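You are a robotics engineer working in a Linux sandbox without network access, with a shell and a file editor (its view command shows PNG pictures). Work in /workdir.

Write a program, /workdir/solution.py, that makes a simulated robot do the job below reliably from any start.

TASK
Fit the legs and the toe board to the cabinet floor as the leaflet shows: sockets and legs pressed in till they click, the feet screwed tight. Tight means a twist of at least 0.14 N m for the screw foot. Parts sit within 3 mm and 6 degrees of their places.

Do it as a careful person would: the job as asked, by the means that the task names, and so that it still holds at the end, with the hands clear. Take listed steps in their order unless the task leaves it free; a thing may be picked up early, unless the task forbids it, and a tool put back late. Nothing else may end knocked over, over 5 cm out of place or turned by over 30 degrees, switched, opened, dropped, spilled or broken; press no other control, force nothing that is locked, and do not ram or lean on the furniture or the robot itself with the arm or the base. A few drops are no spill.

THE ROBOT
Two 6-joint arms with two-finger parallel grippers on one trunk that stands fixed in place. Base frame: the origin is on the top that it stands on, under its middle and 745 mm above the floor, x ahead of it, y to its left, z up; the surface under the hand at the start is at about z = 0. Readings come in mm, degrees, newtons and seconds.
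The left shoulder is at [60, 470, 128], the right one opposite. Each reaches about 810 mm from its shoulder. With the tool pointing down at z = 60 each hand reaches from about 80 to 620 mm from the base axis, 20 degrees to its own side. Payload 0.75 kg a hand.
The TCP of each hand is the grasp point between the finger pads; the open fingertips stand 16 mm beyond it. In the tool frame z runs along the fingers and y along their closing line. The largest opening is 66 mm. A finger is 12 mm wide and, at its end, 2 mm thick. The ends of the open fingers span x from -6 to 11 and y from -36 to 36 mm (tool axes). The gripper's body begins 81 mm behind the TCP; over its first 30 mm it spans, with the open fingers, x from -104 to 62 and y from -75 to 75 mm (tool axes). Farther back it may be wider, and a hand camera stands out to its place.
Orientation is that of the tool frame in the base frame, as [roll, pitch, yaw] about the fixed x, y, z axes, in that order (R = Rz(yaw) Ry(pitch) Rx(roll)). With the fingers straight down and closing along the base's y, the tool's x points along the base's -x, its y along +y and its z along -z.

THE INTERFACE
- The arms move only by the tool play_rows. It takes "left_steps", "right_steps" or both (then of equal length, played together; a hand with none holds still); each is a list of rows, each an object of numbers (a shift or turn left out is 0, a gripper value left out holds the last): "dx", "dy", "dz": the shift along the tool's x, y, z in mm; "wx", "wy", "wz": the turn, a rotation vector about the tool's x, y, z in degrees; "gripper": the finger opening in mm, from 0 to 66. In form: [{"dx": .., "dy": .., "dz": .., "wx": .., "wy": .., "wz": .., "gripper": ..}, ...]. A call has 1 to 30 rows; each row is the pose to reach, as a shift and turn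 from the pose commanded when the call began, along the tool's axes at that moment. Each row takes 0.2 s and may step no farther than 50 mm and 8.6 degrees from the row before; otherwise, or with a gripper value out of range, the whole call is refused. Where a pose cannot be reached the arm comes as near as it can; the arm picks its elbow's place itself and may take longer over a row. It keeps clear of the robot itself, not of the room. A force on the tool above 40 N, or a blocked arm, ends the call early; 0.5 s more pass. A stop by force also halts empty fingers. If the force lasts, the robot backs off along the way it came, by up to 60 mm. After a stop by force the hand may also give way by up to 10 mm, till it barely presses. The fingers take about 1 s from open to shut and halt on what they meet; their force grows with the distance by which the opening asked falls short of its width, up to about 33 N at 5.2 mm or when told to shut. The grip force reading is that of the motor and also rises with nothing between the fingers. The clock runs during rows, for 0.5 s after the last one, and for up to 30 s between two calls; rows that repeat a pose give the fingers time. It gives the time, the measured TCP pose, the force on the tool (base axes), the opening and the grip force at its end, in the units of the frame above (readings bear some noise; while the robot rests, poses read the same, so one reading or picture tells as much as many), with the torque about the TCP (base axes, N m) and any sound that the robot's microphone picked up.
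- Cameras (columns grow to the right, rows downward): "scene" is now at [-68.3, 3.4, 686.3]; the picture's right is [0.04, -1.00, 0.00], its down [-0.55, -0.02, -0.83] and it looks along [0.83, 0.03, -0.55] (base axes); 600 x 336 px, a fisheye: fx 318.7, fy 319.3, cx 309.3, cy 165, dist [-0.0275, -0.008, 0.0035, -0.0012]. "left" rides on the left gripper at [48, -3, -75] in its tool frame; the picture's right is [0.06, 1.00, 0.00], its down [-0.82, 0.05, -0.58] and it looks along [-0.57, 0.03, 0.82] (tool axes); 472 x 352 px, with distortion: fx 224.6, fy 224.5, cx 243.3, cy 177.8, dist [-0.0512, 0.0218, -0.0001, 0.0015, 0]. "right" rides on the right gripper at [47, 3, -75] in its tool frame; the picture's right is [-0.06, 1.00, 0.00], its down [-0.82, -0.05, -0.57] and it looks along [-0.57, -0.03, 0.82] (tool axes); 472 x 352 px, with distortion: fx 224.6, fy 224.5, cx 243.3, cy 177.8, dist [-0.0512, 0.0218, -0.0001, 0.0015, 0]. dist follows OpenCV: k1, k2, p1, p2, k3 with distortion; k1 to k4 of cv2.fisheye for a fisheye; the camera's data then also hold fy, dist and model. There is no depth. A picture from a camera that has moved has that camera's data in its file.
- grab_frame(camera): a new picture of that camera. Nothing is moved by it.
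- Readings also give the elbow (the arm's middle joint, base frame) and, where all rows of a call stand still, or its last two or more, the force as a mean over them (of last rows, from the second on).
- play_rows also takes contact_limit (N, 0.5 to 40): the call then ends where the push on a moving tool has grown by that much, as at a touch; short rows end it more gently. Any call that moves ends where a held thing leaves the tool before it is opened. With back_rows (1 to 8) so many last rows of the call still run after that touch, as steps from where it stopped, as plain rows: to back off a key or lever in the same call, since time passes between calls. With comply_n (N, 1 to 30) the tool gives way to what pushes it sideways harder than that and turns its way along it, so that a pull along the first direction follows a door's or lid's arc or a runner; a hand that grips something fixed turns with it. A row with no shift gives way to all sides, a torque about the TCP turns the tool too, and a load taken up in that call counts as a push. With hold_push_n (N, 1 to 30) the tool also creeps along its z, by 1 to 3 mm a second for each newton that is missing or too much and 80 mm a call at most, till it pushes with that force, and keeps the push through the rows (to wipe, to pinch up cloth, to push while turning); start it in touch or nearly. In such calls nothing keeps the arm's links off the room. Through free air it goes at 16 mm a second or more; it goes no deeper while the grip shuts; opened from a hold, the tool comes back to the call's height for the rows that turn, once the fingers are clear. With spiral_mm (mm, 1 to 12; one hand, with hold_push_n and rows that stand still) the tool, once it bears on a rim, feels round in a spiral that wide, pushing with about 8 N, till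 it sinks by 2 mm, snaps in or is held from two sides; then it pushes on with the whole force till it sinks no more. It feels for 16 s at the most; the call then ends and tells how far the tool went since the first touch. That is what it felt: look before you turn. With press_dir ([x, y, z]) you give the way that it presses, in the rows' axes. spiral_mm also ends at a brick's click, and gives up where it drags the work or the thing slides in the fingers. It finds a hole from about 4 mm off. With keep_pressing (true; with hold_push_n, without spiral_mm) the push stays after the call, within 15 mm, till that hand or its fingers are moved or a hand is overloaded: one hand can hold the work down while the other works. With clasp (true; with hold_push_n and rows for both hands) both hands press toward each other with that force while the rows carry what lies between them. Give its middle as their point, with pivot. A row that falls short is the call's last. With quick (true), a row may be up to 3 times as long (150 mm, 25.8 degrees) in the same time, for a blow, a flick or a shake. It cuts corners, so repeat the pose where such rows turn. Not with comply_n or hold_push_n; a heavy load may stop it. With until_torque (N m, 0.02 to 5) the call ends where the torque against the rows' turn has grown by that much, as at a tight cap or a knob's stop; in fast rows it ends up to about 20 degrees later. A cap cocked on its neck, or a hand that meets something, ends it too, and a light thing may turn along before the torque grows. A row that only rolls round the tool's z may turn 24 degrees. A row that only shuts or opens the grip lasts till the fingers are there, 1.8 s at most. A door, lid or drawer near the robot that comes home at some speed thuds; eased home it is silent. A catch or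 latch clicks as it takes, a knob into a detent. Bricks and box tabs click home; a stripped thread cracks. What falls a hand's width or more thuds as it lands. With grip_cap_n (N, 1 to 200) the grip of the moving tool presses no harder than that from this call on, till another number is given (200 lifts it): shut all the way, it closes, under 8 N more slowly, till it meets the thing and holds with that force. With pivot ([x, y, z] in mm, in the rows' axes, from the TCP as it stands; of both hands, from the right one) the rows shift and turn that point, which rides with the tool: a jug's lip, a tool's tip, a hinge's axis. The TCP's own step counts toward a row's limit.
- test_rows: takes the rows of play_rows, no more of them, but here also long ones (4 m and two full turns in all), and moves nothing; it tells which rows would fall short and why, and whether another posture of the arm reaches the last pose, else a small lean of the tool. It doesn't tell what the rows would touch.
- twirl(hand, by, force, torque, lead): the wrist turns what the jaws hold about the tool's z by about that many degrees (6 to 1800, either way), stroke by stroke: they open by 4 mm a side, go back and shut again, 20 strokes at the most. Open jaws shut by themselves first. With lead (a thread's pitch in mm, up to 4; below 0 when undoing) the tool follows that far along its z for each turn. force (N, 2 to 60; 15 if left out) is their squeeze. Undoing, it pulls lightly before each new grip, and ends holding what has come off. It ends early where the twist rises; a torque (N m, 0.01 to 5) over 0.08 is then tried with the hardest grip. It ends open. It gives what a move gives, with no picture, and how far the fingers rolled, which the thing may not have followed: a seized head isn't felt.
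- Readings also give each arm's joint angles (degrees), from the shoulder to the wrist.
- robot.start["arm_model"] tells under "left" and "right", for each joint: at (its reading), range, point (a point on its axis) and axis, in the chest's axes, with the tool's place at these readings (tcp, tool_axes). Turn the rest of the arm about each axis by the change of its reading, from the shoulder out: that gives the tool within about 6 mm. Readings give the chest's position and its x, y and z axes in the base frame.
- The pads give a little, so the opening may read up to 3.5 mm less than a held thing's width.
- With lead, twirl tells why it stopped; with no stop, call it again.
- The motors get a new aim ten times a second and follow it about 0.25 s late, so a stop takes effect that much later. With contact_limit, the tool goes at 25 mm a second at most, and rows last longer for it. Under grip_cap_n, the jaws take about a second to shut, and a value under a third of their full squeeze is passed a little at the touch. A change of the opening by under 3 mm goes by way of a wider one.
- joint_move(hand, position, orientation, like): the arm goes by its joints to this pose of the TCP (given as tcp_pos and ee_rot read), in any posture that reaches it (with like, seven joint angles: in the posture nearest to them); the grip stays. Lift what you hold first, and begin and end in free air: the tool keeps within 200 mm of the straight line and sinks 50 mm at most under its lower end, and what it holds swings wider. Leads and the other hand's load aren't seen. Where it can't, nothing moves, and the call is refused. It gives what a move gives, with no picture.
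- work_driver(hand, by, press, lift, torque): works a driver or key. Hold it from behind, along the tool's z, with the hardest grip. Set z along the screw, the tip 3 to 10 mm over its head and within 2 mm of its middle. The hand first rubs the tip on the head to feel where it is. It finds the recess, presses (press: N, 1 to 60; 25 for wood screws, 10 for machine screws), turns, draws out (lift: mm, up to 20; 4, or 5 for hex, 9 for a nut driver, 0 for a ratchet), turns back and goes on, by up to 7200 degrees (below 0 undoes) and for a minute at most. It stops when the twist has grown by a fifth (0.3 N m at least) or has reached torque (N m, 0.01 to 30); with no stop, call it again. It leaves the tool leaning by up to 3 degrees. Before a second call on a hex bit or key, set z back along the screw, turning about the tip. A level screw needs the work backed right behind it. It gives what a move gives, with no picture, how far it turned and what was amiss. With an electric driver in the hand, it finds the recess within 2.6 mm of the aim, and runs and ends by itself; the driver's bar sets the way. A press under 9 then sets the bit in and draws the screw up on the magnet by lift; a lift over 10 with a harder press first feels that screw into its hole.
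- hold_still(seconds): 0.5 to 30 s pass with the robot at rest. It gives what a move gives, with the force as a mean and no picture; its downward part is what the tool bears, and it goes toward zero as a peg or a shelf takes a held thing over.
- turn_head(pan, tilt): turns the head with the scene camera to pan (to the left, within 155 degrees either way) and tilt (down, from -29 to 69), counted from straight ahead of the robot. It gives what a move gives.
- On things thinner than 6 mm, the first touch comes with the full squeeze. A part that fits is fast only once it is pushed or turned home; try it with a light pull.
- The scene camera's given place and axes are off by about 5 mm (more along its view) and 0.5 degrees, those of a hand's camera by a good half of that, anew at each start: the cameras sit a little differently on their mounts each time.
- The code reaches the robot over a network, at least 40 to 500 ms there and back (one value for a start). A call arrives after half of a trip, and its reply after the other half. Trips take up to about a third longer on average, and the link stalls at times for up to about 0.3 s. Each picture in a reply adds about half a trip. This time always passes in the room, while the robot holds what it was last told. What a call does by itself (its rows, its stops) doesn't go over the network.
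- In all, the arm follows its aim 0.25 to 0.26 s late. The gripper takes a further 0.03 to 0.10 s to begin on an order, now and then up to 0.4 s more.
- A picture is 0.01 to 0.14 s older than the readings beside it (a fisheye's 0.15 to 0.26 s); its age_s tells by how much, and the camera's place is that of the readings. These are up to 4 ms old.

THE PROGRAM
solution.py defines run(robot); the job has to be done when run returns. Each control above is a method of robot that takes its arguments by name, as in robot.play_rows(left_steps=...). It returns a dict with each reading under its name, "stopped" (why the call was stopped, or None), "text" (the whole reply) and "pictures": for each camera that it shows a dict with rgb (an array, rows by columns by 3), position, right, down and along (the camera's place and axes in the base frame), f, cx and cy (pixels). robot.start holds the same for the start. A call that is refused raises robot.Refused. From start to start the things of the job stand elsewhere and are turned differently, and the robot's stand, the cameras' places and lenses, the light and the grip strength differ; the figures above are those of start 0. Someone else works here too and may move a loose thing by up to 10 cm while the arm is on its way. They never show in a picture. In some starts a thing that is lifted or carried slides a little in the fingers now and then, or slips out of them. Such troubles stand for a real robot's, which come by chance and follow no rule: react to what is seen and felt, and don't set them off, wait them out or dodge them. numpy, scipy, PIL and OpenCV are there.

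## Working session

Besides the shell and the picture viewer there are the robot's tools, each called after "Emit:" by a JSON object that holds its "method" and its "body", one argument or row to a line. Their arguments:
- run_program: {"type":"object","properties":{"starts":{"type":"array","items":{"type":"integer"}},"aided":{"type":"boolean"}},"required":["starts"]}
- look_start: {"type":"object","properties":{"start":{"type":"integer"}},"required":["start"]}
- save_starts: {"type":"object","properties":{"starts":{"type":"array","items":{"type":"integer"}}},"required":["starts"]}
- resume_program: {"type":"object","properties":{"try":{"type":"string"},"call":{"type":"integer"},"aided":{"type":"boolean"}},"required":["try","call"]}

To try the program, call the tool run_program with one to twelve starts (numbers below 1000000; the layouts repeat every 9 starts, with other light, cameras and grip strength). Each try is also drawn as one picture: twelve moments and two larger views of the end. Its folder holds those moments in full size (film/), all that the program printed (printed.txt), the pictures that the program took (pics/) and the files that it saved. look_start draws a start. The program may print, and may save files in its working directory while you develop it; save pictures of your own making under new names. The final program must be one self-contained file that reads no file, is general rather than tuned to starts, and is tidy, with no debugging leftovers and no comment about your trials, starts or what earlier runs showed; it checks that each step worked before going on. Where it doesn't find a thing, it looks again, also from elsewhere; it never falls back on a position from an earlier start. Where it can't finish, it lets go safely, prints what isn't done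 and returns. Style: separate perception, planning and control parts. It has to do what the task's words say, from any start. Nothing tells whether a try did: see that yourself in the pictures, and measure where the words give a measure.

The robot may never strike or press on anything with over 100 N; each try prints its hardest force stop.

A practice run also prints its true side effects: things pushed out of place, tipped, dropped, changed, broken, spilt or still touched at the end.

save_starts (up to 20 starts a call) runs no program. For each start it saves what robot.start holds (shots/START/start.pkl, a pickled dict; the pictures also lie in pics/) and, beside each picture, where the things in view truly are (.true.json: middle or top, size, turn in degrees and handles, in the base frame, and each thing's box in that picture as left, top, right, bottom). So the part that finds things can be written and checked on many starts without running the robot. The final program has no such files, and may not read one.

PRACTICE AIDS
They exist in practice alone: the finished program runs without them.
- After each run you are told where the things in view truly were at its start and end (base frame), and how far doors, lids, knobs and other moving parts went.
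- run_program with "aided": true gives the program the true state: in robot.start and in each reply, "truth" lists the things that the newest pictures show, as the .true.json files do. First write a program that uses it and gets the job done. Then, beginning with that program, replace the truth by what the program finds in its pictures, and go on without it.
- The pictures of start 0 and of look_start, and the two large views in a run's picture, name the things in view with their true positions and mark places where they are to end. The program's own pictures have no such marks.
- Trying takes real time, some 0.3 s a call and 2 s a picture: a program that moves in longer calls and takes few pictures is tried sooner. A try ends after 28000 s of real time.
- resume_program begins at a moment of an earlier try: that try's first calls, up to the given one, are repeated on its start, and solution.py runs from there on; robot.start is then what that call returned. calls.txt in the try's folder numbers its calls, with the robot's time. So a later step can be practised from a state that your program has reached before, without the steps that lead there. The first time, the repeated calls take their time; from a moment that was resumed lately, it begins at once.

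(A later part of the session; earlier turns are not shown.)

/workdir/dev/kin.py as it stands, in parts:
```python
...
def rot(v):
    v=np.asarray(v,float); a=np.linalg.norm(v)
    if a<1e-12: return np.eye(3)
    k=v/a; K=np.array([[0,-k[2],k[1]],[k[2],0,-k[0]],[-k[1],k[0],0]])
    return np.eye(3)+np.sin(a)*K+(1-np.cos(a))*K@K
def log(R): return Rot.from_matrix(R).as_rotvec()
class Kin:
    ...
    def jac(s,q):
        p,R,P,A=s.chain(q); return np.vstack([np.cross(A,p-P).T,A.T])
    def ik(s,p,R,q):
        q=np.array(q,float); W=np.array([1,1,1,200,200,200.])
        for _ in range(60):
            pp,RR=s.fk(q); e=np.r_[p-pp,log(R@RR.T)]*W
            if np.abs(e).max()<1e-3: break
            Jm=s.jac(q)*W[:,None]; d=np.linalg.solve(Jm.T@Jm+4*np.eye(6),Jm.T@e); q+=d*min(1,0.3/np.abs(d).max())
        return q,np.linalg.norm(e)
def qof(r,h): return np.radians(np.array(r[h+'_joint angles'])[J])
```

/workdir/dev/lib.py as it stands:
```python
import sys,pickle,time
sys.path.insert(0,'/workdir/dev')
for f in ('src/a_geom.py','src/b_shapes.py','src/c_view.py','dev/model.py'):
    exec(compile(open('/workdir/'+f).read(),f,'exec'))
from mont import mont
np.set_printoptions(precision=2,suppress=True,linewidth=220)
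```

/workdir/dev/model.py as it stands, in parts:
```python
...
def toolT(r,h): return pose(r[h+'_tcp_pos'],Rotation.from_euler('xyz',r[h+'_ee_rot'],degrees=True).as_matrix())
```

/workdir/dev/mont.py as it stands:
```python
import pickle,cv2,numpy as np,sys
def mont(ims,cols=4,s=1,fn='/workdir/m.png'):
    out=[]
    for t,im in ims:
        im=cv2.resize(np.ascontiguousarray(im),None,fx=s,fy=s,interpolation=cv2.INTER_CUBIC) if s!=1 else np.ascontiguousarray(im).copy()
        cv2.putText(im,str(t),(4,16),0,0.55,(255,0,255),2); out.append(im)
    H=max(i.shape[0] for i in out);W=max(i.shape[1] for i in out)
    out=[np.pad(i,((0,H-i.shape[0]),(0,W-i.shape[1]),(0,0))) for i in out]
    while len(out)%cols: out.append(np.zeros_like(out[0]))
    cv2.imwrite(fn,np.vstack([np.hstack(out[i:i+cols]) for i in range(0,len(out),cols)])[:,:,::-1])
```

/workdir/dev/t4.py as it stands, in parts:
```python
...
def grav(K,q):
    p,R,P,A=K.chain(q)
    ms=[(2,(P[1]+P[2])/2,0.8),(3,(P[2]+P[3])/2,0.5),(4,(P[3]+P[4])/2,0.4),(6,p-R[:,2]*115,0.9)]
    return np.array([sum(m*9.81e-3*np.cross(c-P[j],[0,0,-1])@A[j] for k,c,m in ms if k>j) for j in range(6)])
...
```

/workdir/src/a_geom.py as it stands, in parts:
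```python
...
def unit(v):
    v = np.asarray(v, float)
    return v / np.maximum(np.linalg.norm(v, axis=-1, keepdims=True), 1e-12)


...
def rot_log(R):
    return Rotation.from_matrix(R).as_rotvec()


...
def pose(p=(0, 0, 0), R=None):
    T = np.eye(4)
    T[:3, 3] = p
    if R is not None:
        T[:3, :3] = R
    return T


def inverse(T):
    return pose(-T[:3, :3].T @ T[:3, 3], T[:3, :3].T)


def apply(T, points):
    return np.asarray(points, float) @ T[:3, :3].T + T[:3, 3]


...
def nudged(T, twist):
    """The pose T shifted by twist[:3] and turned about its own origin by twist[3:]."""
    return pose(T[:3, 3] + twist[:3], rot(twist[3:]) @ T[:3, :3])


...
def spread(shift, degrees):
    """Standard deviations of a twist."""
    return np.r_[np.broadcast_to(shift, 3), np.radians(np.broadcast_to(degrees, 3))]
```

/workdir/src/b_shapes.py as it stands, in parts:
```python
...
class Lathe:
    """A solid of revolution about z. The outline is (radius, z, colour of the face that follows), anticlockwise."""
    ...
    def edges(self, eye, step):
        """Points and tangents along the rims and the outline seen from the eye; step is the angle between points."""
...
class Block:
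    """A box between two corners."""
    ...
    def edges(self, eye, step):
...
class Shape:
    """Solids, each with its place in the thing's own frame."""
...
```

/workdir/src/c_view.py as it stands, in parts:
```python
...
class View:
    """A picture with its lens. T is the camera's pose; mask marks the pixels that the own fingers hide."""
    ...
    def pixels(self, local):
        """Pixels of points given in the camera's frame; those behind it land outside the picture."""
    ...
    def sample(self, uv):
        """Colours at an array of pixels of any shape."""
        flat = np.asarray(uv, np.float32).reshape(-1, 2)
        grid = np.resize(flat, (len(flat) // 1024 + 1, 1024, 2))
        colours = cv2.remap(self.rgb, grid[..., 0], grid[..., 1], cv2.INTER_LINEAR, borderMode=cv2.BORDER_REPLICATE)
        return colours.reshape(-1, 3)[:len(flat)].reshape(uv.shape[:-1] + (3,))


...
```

View /workdir/m.png

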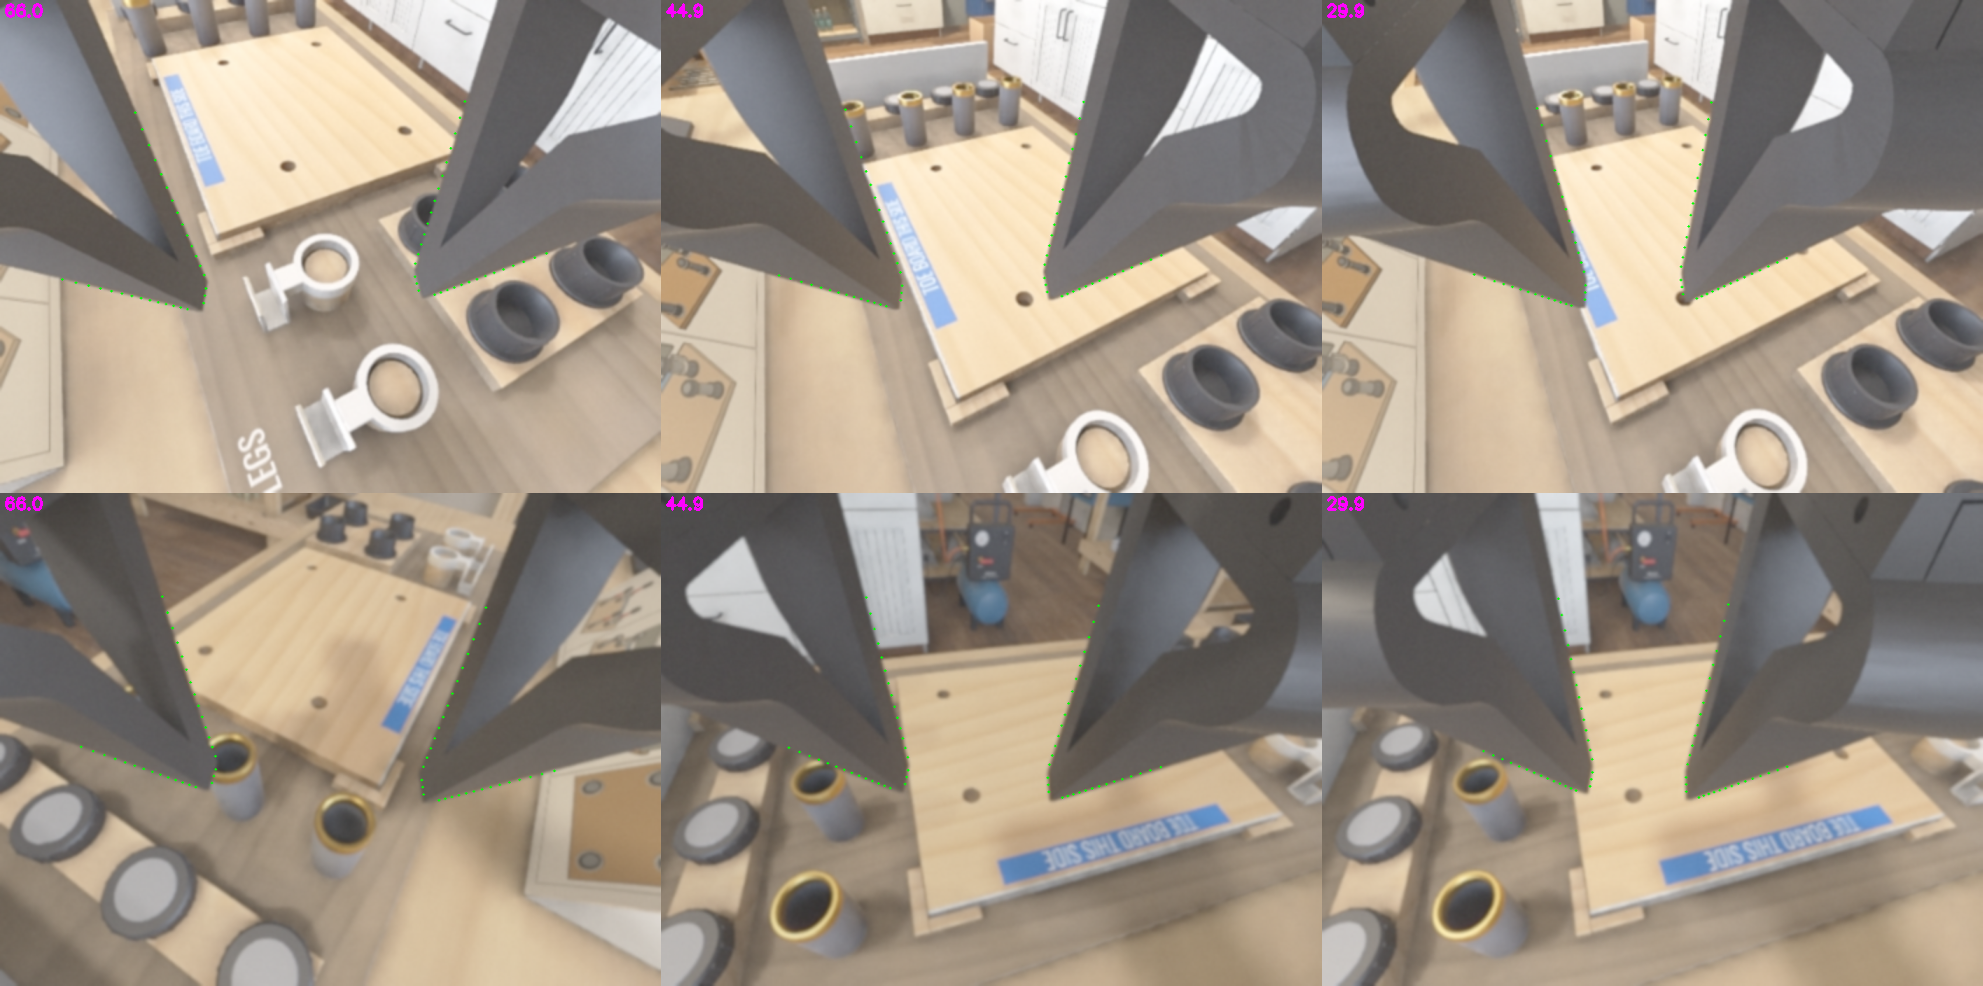

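```bash
cd /workdir/dev && cat > t6.py <<'E'
from lib import *
from kin import Kin,qof
from t4 import grav
for s in (0,5):
  st=pickle.load(open(f'/workdir/shots/{s}/start.pkl','rb')); K={h:Kin(st,h) for h in('left','right')}
  L=pickle.load(open(f'/workdir/runs/006_start{s}/log.pkl','rb'))
  rows={}
  for i,(t,x) in enumerate(L):
    if x[0]=='scene' or t=='grip': continue
    h,r,g,qc=x; Tt=toolT(r,h); q=K[h].ik(Tt[:3,3],Tt[:3,:3],qof(r,h))[0]
    J=K[h].jac(q); J[:3]/=1000
    tau=J.T@np.r_[r[h+'_wrist_force'],r[h+'_moment']]
    rows.setdefault(h,[]).append(np.r_[np.degrees(q-qc),tau,grav(K[h],q),np.degrees(q-qof(r,h))])
  for h,R in rows.items():
    R=np.array(R)[1:-6]; print(s,h,'ik-vs-read',R[:,18:].mean(0),R[:,18:].std(0))
    for j in range(6):
        A=np.c_[R[:,j],np.ones(len(R)),R[:,12+j]]; c=np.linalg.lstsq(A,R[:,6+j],rcond=None)[0]
        print('   ',j,c,(R[:,6+j]-A@c).std().round(3),R[:,6+j].std().round(3))
    if s==0 and h=='right': print(R[:24,:12])
print(L[5][1][1]['text'])
E
python3 t6.py
```

```text
0 right ik-vs-read [ 0.   -0.01  0.02 -0.01 -0.01  0.01] [0.03 0.04 0.08 0.06 0.07 0.07]
    0 [0.68 0.01 0.  ] 0.377 0.39
    1 [ 0.76 -1.68  0.14] 0.892 1.074
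    2 [ 3.7   9.91 -2.75] 1.488 2.047
    3 [ 0.11 -0.02  0.15] 0.124 0.133
    4 [ 0.65  0.13 -0.73] 1.465 1.49
    5 [  0.02  -0.   -21.14] 0.036 0.036
[[-0.2   0.45  0.63 -0.06  0.44 -0.54 -0.06  1.13  3.02 -0.09  1.97 -0.03]
 [-0.2   0.53  0.48 -0.05  0.52 -0.44 -0.28  0.98  2.71 -0.17  1.81 -0.04]
 [-0.19  0.21  0.38  0.1   0.04 -0.13  0.13 -1.   -1.09 -0.04 -0.16 -0.03]
 [-0.16  0.26  0.39  0.05  0.06 -0.09 -0.21 -1.03 -1.08 -0.13 -0.12  0.01]
 [ 0.26  0.31  0.79 -0.06  0.18 -0.06  0.33  0.48  2.69  0.15  1.95 -0.01]
 [ 0.24  0.37  0.67 -0.06  0.23 -0.07  0.4   0.37  2.39  0.2   1.75  0.01]
 [ 0.14  0.33  0.76 -0.39  0.51  0.21 -0.08  0.91  2.87 -0.16  2.05 -0.01]
 [-0.22  1.9  -0.03  0.19 -0.29  0.13  0.13 -0.22 -2.84  0.07 -2.33  0.  ]
 [ 0.02  0.7   0.68 -0.13  0.34  0.11  0.23  0.23  1.55  0.04  1.28  0.01]
 [ 0.    1.69  0.2   0.24 -0.34 -0.52  0.07  0.16 -2.9   0.12 -2.55  0.03]
 [-0.17  0.18  0.89  0.23  0.08 -0.12 -0.12  0.27  1.85 -0.04  1.51 -0.  ]
 [ 0.1   2.03  0.41 -0.14  0.01  0.07  0.07  1.8   0.04 -0.04 -1.07 -0.02]
 [-0.06  0.46  0.65  0.3  -0.05 -0.17  0.25  0.6   2.34  0.22  1.63  0.04]
 [-0.17  1.4  -0.51 -0.11  0.37  0.09  0.08 -0.6  -1.99 -0.01 -1.12  0.  ]
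 [ 0.25  0.38  0.1  -0.29  0.29 -0.05 -0.05 -0.89 -0.3  -0.07  0.37 -0.03]
 [ 0.08  1.94 -0.16  0.05  0.    0.3  -0.05  0.24 -2.37 -0.06 -2.18  0.02]
 [-0.04  1.92  0.25  0.19  0.31  0.38 -0.26  1.32 -0.68 -0.07 -1.18 -0.01]
 [ 0.11  0.29  0.01 -0.2   0.3  -0.3  -0.26 -1.09 -0.68 -0.16  0.2  -0.  ]
 [-0.    0.99  0.77  0.36 -0.17 -0.06  0.03  1.31  1.92  0.1   0.7   0.  ]
 [ 0.12  0.11  0.52 -0.12 -0.31  0.36 -0.01 -1.34 -1.04 -0.12  0.01 -0.01]
 [ 0.13  0.09  0.62 -0.11 -0.39  0.38  0.31 -1.34 -1.07  0.03 -0.02 -0.02]
 [ 0.14  0.4   0.59  0.28  0.85  0.24  0.07  0.83  2.85  0.16  2.11 -0.01]
 [ 0.11  0.47  0.45  0.35  0.79  0.19 -0.46  1.11  3.15  0.07  2.25  0.04]
 [ 0.14  0.06  0.56 -0.19  0.29  0.17 -0.15 -1.93 -1.54 -0.05 -0.42 -0.01]]
0 left ik-vs-read [ 0.01  0.01  0.01 -0.    0.    0.  ] [0.04 0.04 0.06 0.05 0.05 0.06]
    0 [0.01 0.05 0.  ] 0.464 0.464
    1 [ 0.52 -0.55  0.03] 1.052 1.103
    2 [  4.3  -10.16   2.  ] 1.738 2.485
    3 [ 0.17  0.02 -0.35] 0.154 0.161
    4 [ 1.13 -0.11 -1.37] 1.614 1.655
    5 [  0.02   0.   139.85] 0.035 0.036
5 right ik-vs-read [-0.  0.  0.  0. -0.  0.] [0.03 0.03 0.06 0.06 0.05 0.07]
    0 [ 0.47 -0.03  0.  ] 0.456 0.459
    1 [ 0.69 -1.38  0.12] 1.026 1.175
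    2 [ 4.86 -5.99  0.92] 1.199 2.158
    3 [ 0.05 -0.02  0.15] 0.13 0.134
    4 [ 0.64  0.25 -1.18] 1.555 1.579
    5 [-0.01  0.   65.49] 0.045 0.045
5 left ik-vs-read [-0.    0.01 -0.03  0.    0.02 -0.01] [0.04 0.04 0.06 0.05 0.05 0.05]
    0 [ 0.59 -0.03  0.  ] 0.378 0.385
    1 [ 0.45 -0.2   0.  ] 0.797 0.845
    2 [ 4.21 -1.35 -0.1 ] 1.222 2.014
    3 [ 0.16 -0.02  0.04] 0.134 0.143
    4 [-0.29 -0.22  0.99] 1.405 1.412
    5 [-0.03 -0.   52.74] 0.038 0.039
time_s: 10.9
left_tcp_pos: [343.8, 79.9, 224.3]
left_ee_rot: [179.3, -0.5, 179.7]
left_wrist_force: [1.2, -1.5, 1.0]
left_mean force: [1.45, -2.16, 1.3]
left_moment: [0.11, 0.12, 0.0]
left_grip_width: 66.1
left_gripper_force: 0.0
left_joint angles: [54.0, 27.4, 0.0, 51.6, 0.0, 101.9, 53.7]
left_elbow: [172.0, 314.8, 367.0]
right_tcp_pos: [419.5, -200.4, 157.2]
right_ee_rot: [179.8, -0.6, -113.2]
right_wrist_force: [0.7, 0.6, 3.1]
right_mean force: [0.37, 0.51, 3.42]
right_moment: [-0.25, 0.22, -0.03]
right_grip_width: 66.1
right_gripper_force: 0.0
right_joint angles: [36.9, 18.9, 0.0, 77.9, -0.2, 83.8, -29.9]
right_elbow: [183.1, -378.0, 393.0]
chest position: [0.2, 0.1, 128.0]
chest axes: [[1.0, 0.0, 0.0], [0.0, 1.0, 0.0], [0.0, 0.0, 1.0]]
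head pan, tilt: [6.0, 48.0]
```

```bash
cd /workdir && ls runs/006_start0 runs/006_start0/film runs/005_start0/film; head -c 1500 runs/006_start0/calls.txt; tail -3 runs/006_start0/calls.txt; python3 -c "
import pickle
st=pickle.load(open('shots/0/start.pkl','rb')); print([k for k in st]); print(st['arm_model']['left'])"; cat shots/0/pics/000_scene.true.json | head -c 1500
```

```text
runs/005_start0/film:
00_0s.png
01_3s.png
02_8s.png
03_19s.png
04_25s.png
05_31s.png
06_37s.png
07_42s.png
08_48s.png
09_59s.png
10_61s.png
11_61s.png

runs/006_start0:
calls.txt
film
film.png
log.pkl
pics
printed.txt
solution.py

runs/006_start0/film:
00_0s.png
01_15s.png
02_31s.png
03_47s.png
04_66s.png
05_85s.png
06_96s.png
07_115s.png
08_136s.png
09_160s.png
10_191s.png
11_215s.png
1 1.3 s turn_head
2 2.5 s hold_still
3 2.6 s grab_frame
4 4.0 s joint_move
5 5.6 s play_rows
6 6.7 s hold_still
7 6.8 s grab_frame
8 9.5 s play_rows
9 10.7 s hold_still
10 10.8 s grab_frame
11 13.9 s play_rows
12 15.0 s hold_still
13 15.1 s grab_frame
14 16.0 s play_rows
15 16.8 s play_rows
16 17.6 s play_rows
17 18.5 s play_rows
18 19.3 s play_rows
19 20.2 s play_rows
20 21.1 s play_rows
21 21.9 s play_rows
22 22.7 s play_rows
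23 23.5 s play_rows
24 24.5 s play_rows
25 25.4 s play_rows
26 26.2 s play_rows
27 27.0 s play_rows
28 28.2 s hold_still
29 28.3 s grab_frame
30 29.8 s play_rows
31 30.9 s hold_still
32 31.0 s grab_frame
33 32.7 s play_rows
34 33.8 s hold_still
35 33.9 s grab_frame
36 36.2 s play_rows
37 37.3 s hold_still
38 37.5 s grab_frame
39 38.4 s play_rows
40 39.2 s play_rows
41 40.0 s play_rows
42 40.9 s play_rows
43 42.0 s play_rows
44 42.8 s play_rows
45 43.8 s play_rows
46 45.0 s play_rows
47 46.0 s play_rows
48 47.0 s play_rows
49 47.8 s play_rows
50 48.7 s play_rows
51 49.5 s play_rows
52 50.3 s play_rows
53 51.5 s hold_still
54 51.6 s grab_frame
55 53.5 s play_rows
56 54.6 s hold_still
57 54.7 s grab_frame
58 57.0 s play_rows
59 58.1 s hold_still
60 58.2 s grab_frame
61 60.6 s play_rows
62 61.7 s hold_still
63 61.9 s grab_frame
64 63.4 s play_rows
65 64.5 s hold_still
66 64.6 s grab_frame
67 65.7 s play_rows
68 66.7 s play_rows
69 67.6 s play_rows
70 68.5 s play_rows
71 69.3 s play_rows
72 70.1 s play_rows
73 71.2 s play_rows
74 72.0 s play_rows
75 73.0 s 209 212.8 s hold_still
210 213.0 s grab_frame
211 215.3 s play_rows
['stopped', 'text', 'time_s', 'left_tcp_pos', 'left_ee_rot', 'left_wrist_force', 'left_moment', 'left_grip_width', 'left_gripper_force', 'left_joint angles', 'left_elbow', 'right_tcp_pos', 'right_ee_rot', 'right_wrist_force', 'right_moment', 'right_grip_width', 'right_gripper_force', 'right_joint angles', 'right_elbow', 'chest position', 'chest axes', 'head pan, tilt', 'pictures', 'arm_model']
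{'at': [-28.66, 1.79, 0.0, 88.81, -0.19, 91.02, -28.49], 'range': [[-175.0, 175.0], [-104.0, 70.0], [0.0, 0.0], [2.0, 178.0], [-175.0, 175.0], [-105.0, 126.0], [-175.0, 175.0]], 'point': [[60.0, 470.0, -48.0], [60.0, 470.0, 0.0], [60.0, 470.0, 0.0], [120.4, 503.0, 298.0], [295.9, 599.0, 295.9], [383.7, 646.9, 294.9], [380.9, 645.8, 190.2]], 'axis': [[0.0, 0.0, -1.0], [-0.4796, 0.8775, 0.0], [0.0, 0.0, 0.0], [-0.4796, 0.8775, 0.0], [-0.8774, -0.4796, 0.0104], [-0.4796, 0.8775, 0.0033], [0.0263, 0.0107, 0.9996]], 'slides': [False, False, False, False, False, False, False], 'tcp': [378.5, 644.8, 95.2], 'tool_axes': [[-0.9997, -0.0036, 0.0255], [-0.0039, 0.9999, -0.0106], [-0.0255, -0.0107, -0.9996]]}
{"time_s": 0.0, "things": [{"name": "toe clip", "centre": [439.0, -150.0, 31.0], "size": [43.0, 75.0, 38.0], "yaw": 90.0, "tilt": 0, "foot_top_z": [12.0, 50.0], "box": [369, 253, 389, 285]}, {"name": "toe clip", "centre": [439.0, -235.0, 31.0], "size": [43.0, 75.0, 38.0], "yaw": 90.0, "tilt": 0, "foot_top_z": [12.0, 50.0], "box": [401, 251, 422, 284]}, {"name": "short toe board", "centre": [520.0, 435.0, 52.0], "size": [305.0, 12.0, 80.0], "yaw": 180.0, "tilt": 0, "foot_top_z": [12.0, 92.0], "box": [142, 187, 197, 284]}, {"name": "leg socket", "centre": [635.0, -150.0, 33.0], "size": [52.0, 51.0, 37.0], "yaw": 90.0, "tilt": 0, "foot_top_z": [14.0, 51.0], "box": [364, 208, 380, 225]}, {"name": "cabinet leg", "centre": [637.0, 280.0, 46.0], "size": [33.0, 33.0, 68.0], "yaw": 90.0, "tilt": 0, "foot_top_z": [12.0, 80.0], "box": [224, 197, 237, 220]}, {"name": "screw foot", "centre": [637.0, 358.0, 32.0], "size": [47.0, 46.0, 33.0], "yaw": 90.0, "tilt": 0, "foot_top_z": [15.0, 48.0], "box": [200, 203, 215, 216]}, {"name": "leg socket", "centre": [550.0, -150.0, 33.0], "size": [52.0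, 51.0, 37.0], "yaw": 90.0, "tilt": 0, "foot_top_z": [14.0, 51.0], "box": [366, 227, 385, 246]}, {"name": "cabinet leg", "centre": [559.0, 280.0, 46.0], "size": [33.0, 33.0, 68.0], "yaw": 90.0, "tilt": 0, "foot_top_z": [12.0, 80.0], "box": [216, 214, 233, 239]}, {"name": "screw foot", "centre": [559.0, 358.0, 32.0], "size": [47.0, 46.0, 33.0], "yaw": 90.0, "tilt": 0, "foot_top_z": [15.0, 48.0], "box": [1
```

View /workdir/runs/006_start0/film.png

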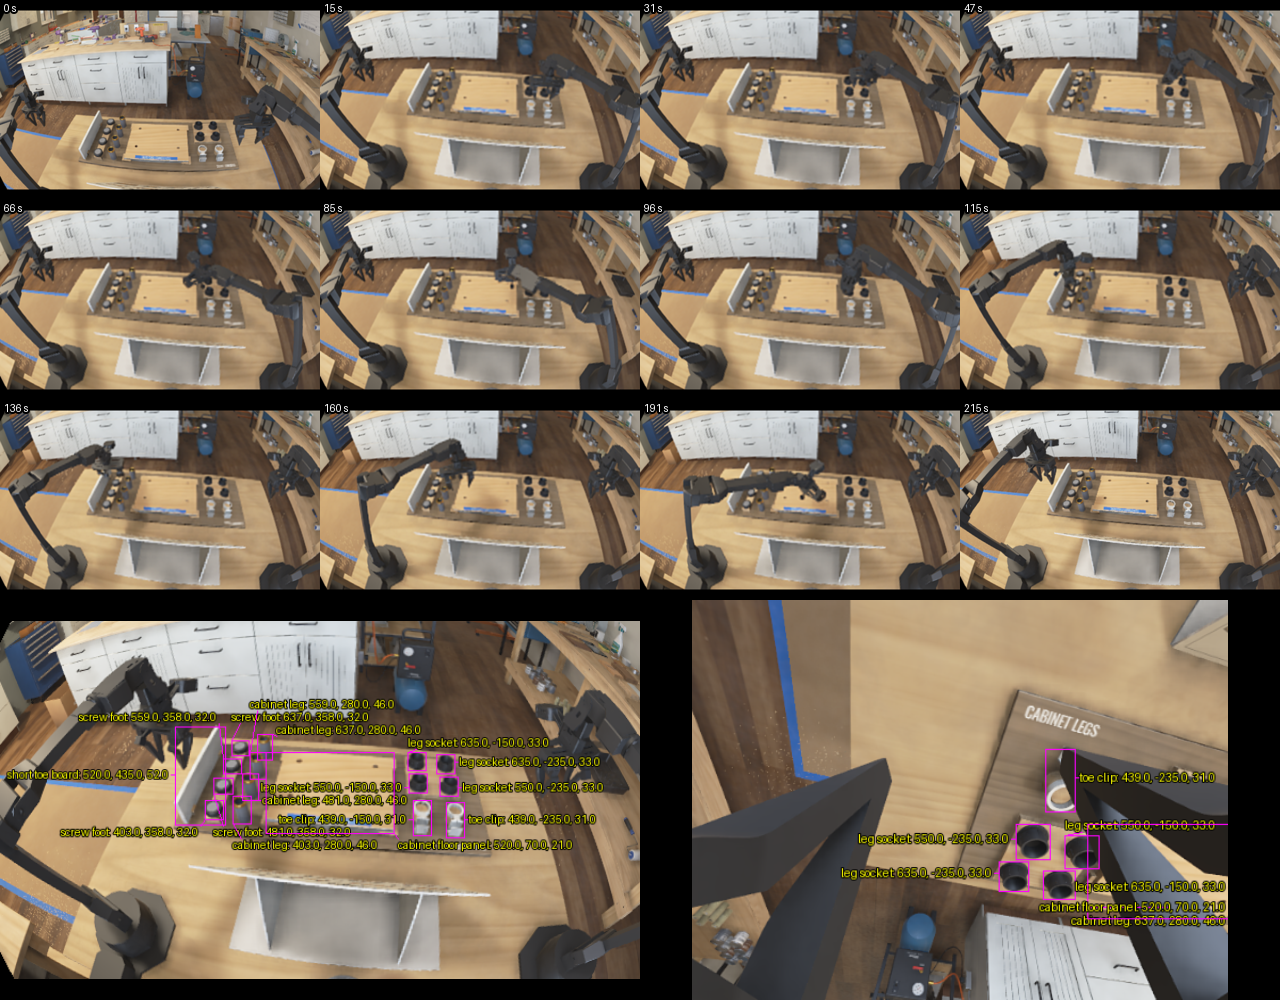

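```bash
cd /workdir && cat > src/d_kit.py <<'E'


# ======================================================================================
# Perception: the shapes of the kit, of its jig and of the fingers
# ======================================================================================

SOCKET_HEIGHT, FLANGE, PEG = 25.0, 3.0, 12.0
LEG_HEIGHT, HEAD, STEM = 68.0, 14.0, 19.0
RING, CHANNEL_X, CHANNEL_FLOOR, CHANNEL_DROP = 12.0, -44.0, -23.0, 26.0
BOARD_HEIGHT, PANEL_THICKNESS = 80.0, 18.0

# The origin of a part lies on its axis, in the face that it rests on once it is fitted.
SHAPES = {
    "socket": Shape(Lathe([(0, -PEG, "black"), (7, -PEG, "black"), (7, 0, "black"), (26, 0, "black"),
                           (26, FLANGE, "black"), (20.5, FLANGE, "black"), (20.5, SOCKET_HEIGHT, "black"),
                           (16.7, SOCKET_HEIGHT, "cavity"), (16.7, FLANGE, "cavity"), (0, FLANGE, "cavity")])),
    "leg": Shape(Lathe([(0, 0, "steel"), (16, 0, "steel"), (16, 61, "brass"), (16.4, 61, "brass"),
                        (16.4, LEG_HEIGHT, "brass"), (12.5, LEG_HEIGHT, "cavity"), (12.5, 30, "cavity"),
                        (0, 30, "cavity")])),
    "foot": Shape(Lathe([(0, -STEM, "black"), (11, -STEM, "black"), (11, 0, "black"), (23.4, 0, "black"),
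                         (23.4, 11, "black"), (21, HEAD, "black"), (16, HEAD, "pad"), (0, HEAD, "pad")])),
    "clip": Shape(Lathe([(16.75, 0, "white"), (21.5, 0, "white"), (21.5, RING, "white"), (16.75, RING, "white"),
                         (16.75, 0, "white")]),
                  Block((-34, -8, 0), (-19, 8, RING), "white"),
                  Block((-37.3, -15, -CHANNEL_DROP), (-34, 15, RING), "white"),
                  Block((-53.5, -15, -CHANNEL_DROP), (-50.7, 15, RING), "white"),
                  Block((-50.7, -15, -CHANNEL_DROP), (-37.3, 15, CHANNEL_FLOOR), "white")),
    "board": Shape(Block((-152.5, -6, 0), (152.5, 6, BOARD_HEIGHT), "white")),
}

# The panel's origin is the middle of its top; its -x side bears the blue label.
HOLES = [(-45.0, 105.0), (-45.0, -105.0), (85.0, 105.0), (85.0, -105.0)]
LABEL_X, LABEL_LENGTH = -111.0, 200.0
MAT_TOP, BENCH_TOP = -PANEL_THICKNESS, -30.0
PANEL = Shape(Block((-125, -152.5, MAT_TOP), (125, 152.5, 0), "birch"),
              Block((LABEL_X - 9, -LABEL_LENGTH / 2, 0), (LABEL_X + 9, LABEL_LENGTH / 2, 0.05), "blue"),
              Block((-125.01, -152.5, MAT_TOP), (-125, 152.5, 0), "white"),
              *[(Lathe([(7.4, 0.05, "bore"), (0, 0.05, "bore")]), (x, y, 0)) for x, y in HOLES])
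POST = Lathe([(19.5, MAT_TOP, "beech"), (19.5, 8, "beech"), (15.5, 8, "beech"), (15.5, 13, "beech"), (0, 13, "beech")])
JIG = {
    "mat": Shape(Block((-166, -399.5, BENCH_TOP), (167, 399.5, MAT_TOP), "mat")),
    "stops": Shape(*[Block((x * 134, y * 153, MAT_TOP), (x * 91, y * 163, -8), "beech") for x in (-1, 1) for y in (-1, 1)],
                   *[Block((-134, y * 153, MAT_TOP), (-125.7, y * 118, -8), "beech") for y in (-1, 1)]),
    "tray": Shape(Block((0, -335, MAT_TOP), (145, -190, -4), "beech")),
    "rack": Shape(Block((-140, 268, MAT_TOP), (140, 308, 2), "beech")),
    "posts": Shape((POST, (-65, -220, 0)), (POST, (-65, -305, 0))),
    "holders": Shape(*[Block((x * 122, 365 + y * 6.5, MAT_TOP), (x * 98, 365 + y * 16, -4), "beech")
                       for x in (-1, 1) for y in (-1, 1)]),
    "backdrop": Shape(Block((-450, -650, BENCH_TOP - 20), (210, 530, BENCH_TOP), "bench")),
}

# One finger as the hand camera sees it, in tool axes with y counted from the pad. Its first four sides are true edges.
FINGER = np.array([(-19.8, 5.15, -34.4), (-1.5, 0, 16), (8.4, 0, 16), (8.4, 2.1, 16), (16, 18.3, -21.4), (22, 22, -34),
                   (26, 30, -40), (26, 70, -40), (-40, 70, -70), (-32, 7, -70)])


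def finger_lines(opening, sides, count=12):
    """Points along the first sides of both fingers' outlines, in tool axes, and the sides' directions."""
    ends = FINGER + [0, opening / 2, 0]
    runs = (np.roll(ends, -1, 0) - ends)[sides]
    points = ends[sides, None] + (np.arange(count)[:, None] + 0.5) / count * runs[:, None]
    runs = np.broadcast_to(unit(runs)[:, None], points.shape)
    return [(points.reshape(-1, 3) * [1, y, 1], runs.reshape(-1, 3) * [y, 1, y]) for y in (1, -1)]


def mask_fingers(view, mount, opening):
    mask = np.zeros(view.mask.shape, np.uint8)
    for points, _ in finger_lines(opening, slice(None)):
        cv2.fillPoly(mask, [np.round(view.pixels(apply(inverse(mount), points))).astype(np.int32)], 1)
    view.mask = cv2.dilate(mask, np.ones((7, 7), np.uint8)) > 0


def fit_mount(views, mount):
    """The hand camera's pose on the tool, from the fingers' edges in (view, opening) pairs."""
    prior, state = np.diag(spread(3.0, 0.3) ** -2), np.zeros(6)
    for reach in (16, 10, 6, 3, 2):
        rows, misses, offsets = [], [], np.arange(-reach, reach + 0.1, 0.25)
        for view, opening in views:
            points, runs = map(np.vstack, zip(*finger_lines(opening, [0, 1, 4 - 1])))
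            def project(p, twist=state):
                return view.pixels(apply(inverse(nudged(mount, twist)), p))
            uv = project(points)
            along = unit(project(points + 0.05 * runs) - uv)
            normal = np.c_[along[:, 1], -along[:, 0]]
            inner, outer = (view.sample(uv + (offsets[:, None, None] + d) * normal).mean(-1) for d in (-1, 1))
            rise = (outer - inner) / (inner + 30)
            good = (rise.max(0) > 0.2) & (rise.argmax(0) % (len(offsets) - 1) > 0)
            rows.append(np.stack([((project(points, state + d) - uv) * normal).sum(1) / 1e-4 for d in 1e-4 * np.eye(6)], 1)[good])
            misses.append(offsets[rise.argmax(0)][good])
        J, miss, change = np.vstack(rows), np.concatenate(misses), np.zeros(6)
        for scale in (reach, reach / 2, reach / 4, reach / 4):
            weight = 0.5 / (1 + ((miss - J @ change) / scale) ** 2) ** 2
            change = np.linalg.solve(J.T @ (J * weight[:, None]) + prior, J.T @ (weight * miss) - prior @ state)
        state = state + change
    return nudged(mount, state)
E
cat > src/f_kin.py <<'E'


# ======================================================================================
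# Planning: an arm's kinematics, as read and as the hand camera shows them to be
# ======================================================================================

JOINTS = [0, 1, 3, 4, 5, 6]
LEVER = np.array([1, 1, 1, 200, 200, 200.0])  # weighs turns against shifts


class Chain:
    """errors holds the joints' offsets, a twist of the tool and a twist of the shoulder; cov is their covariance."""

    FIRST_DOUBT = np.r_[np.radians([1.5, 0.7, 0.7, 3.5, 3.5, 3.5]), spread(3.5, 1.0), spread(8, 0.6)]
    DRIFT = np.r_[np.zeros(6), spread(0.2, 0.12), spread(0.5, 0.0)]

    def __init__(self, start, hand):
        model = start["arm_model"][hand]
        chest = pose(start["chest position"])
        self.home = np.radians(model["at"])[JOINTS]
        self.limits = np.radians(model["range"])[JOINTS]
        self.points = apply(chest, model["point"])[JOINTS]
        self.axes = unit(np.array(model["axis"])[JOINTS])
        self.home_tool = chest @ pose(model["tcp"], Rotation.from_matrix(np.array(model["tool_axes"]).T).as_matrix())
        self.shoulder = self.points[1]
        self.errors, self.cov = np.zeros(18), np.diag(self.FIRST_DOUBT ** 2)

    def links(self, q):
        """The tool's pose as the robot reads it, and each joint's point and axis."""
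        R, shift, points, axes = np.eye(3), np.zeros(3), np.empty((6, 3)), np.empty((6, 3))
        for j in range(6):
            points[j], axes[j] = R @ self.points[j] + shift, R @ self.axes[j]
            R = R @ rot(self.axes[j] * (q[j] - self.home[j]))
            shift = points[j] - R @ self.points[j]
        return pose(shift, R) @ self.home_tool, points, axes

    def jacobian(self, q):
        T, points, axes = self.links(q)
        return T, np.vstack([np.cross(axes, T[:3, 3] - points).T, axes.T])

    def solve_read(self, T, q):
        """Joint angles near q at which the robot reads the pose T, or None."""
        q = np.array(q, float)
        for _ in range(40):
            now, J = self.jacobian(q)
            miss, J = gap(T, now) * LEVER, J * LEVER[:, None]
            if np.abs(miss).max() < 0.01:
                return q
            step = np.linalg.solve(J.T @ J + 9 * np.eye(6), J.T @ miss)
            q += step * min(1.0, 0.4 / np.abs(step).max())
        return None

    def ends(self):
        base = nudged(pose(self.shoulder), self.errors[12:]) @ pose(-self.shoulder)
        return base, nudged(np.eye(4), self.errors[6:12])

    def tool(self, q):
        """Where the tool truly is at the joint readings q."""
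        base, tip = self.ends()
        return base @ self.links(q + self.errors[:6])[0] @ tip

    def solve(self, T, q):
        """Joint readings near q at which the tool truly is at T, or None."""
        base, tip = self.ends()
        q = self.solve_read(inverse(base) @ T @ inverse(tip), q + self.errors[:6])
        return None if q is None else q - self.errors[:6]

    def slopes(self, q):
        T, J = self.jacobian(q + self.errors[:6])
        base = np.eye(6)
        base[:3, 3:] = np.cross(np.eye(3), T[:3, 3] - self.shoulder).T
        return np.hstack([J, np.kron(np.eye(2), T[:3, :3]), base])

    def tool_cov(self, q):
        H = self.slopes(q)
        return H @ self.cov @ H.T

    def drift(self, distance):
        self.cov += np.diag(self.DRIFT ** 2) * np.clip(distance / 150, 0.1, 1.0)

    def learn(self, q, T, cov):
        """Takes in a fitted tool pose with its covariance; the fit began from tool(q) and tool_cov(q)."""
        before = self.tool_cov(q)
        gain = self.cov @ self.slopes(q).T @ np.linalg.inv(before)
        for _ in range(3):
            self.errors += gain @ gap(T, self.tool(q))
        self.cov -= gain @ (before - cov) @ gain.T

    def weight_torques(self, q):
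        """About what gravity asks of each joint, in N m."""
        T, points, axes = self.links(q)
        middles = np.vstack([(points[1:4] + points[2:5]) / 2, T[:3, 3] - 115 * T[:3, 2]])
        masses = np.array([0.8, 0.5, 0.4, 0.9]) * (np.array([2, 3, 4, 6]) > np.arange(6)[:, None])
        arms = (masses[..., None] * (middles - points[:, None])).sum(1)
        return (np.cross(arms, -9.81e-3 * UP) * axes).sum(1)
E
python3 - <<'E'
import pickle
for s in range(0,18,3):
    st=pickle.load(open(f'/workdir/shots/{s}/start.pkl','rb')); print(st['chest position'],st['chest axes'],st['head pan, tilt'])
E
```

```text
[-0.1, 0.1, 127.8] [[1.0, -0.0002, 0.0], [0.0002, 1.0, 0.0], [0.0, 0.0, 1.0]] [2.1, 33.5]
[-0.0, -0.1, 128.0] [[1.0, -0.0002, 0.0], [0.0002, 1.0, 0.0], [0.0, 0.0, 1.0]] [1.0, 41.5]
[0.2, -0.0, 128.0] [[1.0, 0.0, 0.0], [0.0, 1.0, 0.0], [0.0, 0.0, 1.0]] [-0.9, 28.6]
[0.1, 0.0, 128.1] [[1.0, -0.0002, 0.0], [0.0002, 1.0, 0.0], [0.0, 0.0, 1.0]] [21.9, 28.6]
[0.0, -0.0, 127.9] [[1.0, -0.0002, 0.0], [0.0002, 1.0, 0.0], [0.0, 0.0, 1.0]] [-4.9, 51.4]
[-0.1, -0.1, 128.1] [[1.0, 0.0, 0.0], [0.0, 1.0, 0.0], [0.0, 0.0, 1.0]] [21.3, 62.7]
```

```bash
cd /workdir/dev && cat > t7.py <<'E'
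from lib import *
for s in (0,5):
  L=pickle.load(open(f'/workdir/runs/006_start{s}/log.pkl','rb'))
  st=pickle.load(open(f'/workdir/shots/{s}/start.pkl','rb'))
  for h in('right','left'):
    M=[]
    for t,x in L:
        if x[0]==h and x[2] is not None:
            v=View(x[2]['pictures'][h]); m=inverse(toolT(x[1],h))@v.T; M.append(np.r_[m[:3,3],np.degrees(rot_log(m[:3,:3]))])
    M=np.array(M); m=inverse(toolT(st,h))@View(st['pictures'][h]).T
    print(s,h,M.mean(0),M.std(0),'start',m[:3,3],np.degrees(rot_log(m[:3,:3])))
p=L[3][1][2]['pictures']['right']; print({k:v for k,v in p.items() if k!='rgb'}); print(L[3][1][2]['text'])
E
python3 t7.py
```

```text
0 right [ 47.1    2.9  -75.29 -26.97 -28.61  90.19] [0.18 0.25 0.23 0.05 0.06 0.04] start [ 47.18   3.02 -75.24] [-27.   -28.5   90.19]
0 left [ 47.69  -3.2  -74.85 -28.17 -26.43  83.68] [0.3  0.19 0.17 0.05 0.09 0.04] start [ 47.59  -3.32 -74.85] [-28.22 -26.49  83.63]
5 right [ 47.71   3.2  -75.37 -26.93 -28.53  90.19] [0.21 0.21 0.19 0.03 0.04 0.03] start [ 47.89   3.12 -75.43] [-26.87 -28.51  90.12]
5 left [ 47.32  -2.74 -74.84 -28.1  -26.42  83.62] [0.26 0.22 0.13 0.03 0.04 0.03] start [ 47.37  -3.   -74.86] [-28.11 -26.47  83.59]
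{'position': array([ 369.9, -202.8,  269.6]), 'right': array([-0.06,  1.  , -0.01]), 'down': array([0.83, 0.06, 0.56]), 'along': array([ 0.56,  0.03, -0.83]), 'f': 224.6, 'cx': 243.3, 'cy': 177.8, 'fy': 224.5, 'dist': array([-0.05,  0.02, -0.  ,  0.  ,  0.  ]), 'model': 'radial', 'age_s': 0.031}
taken
```

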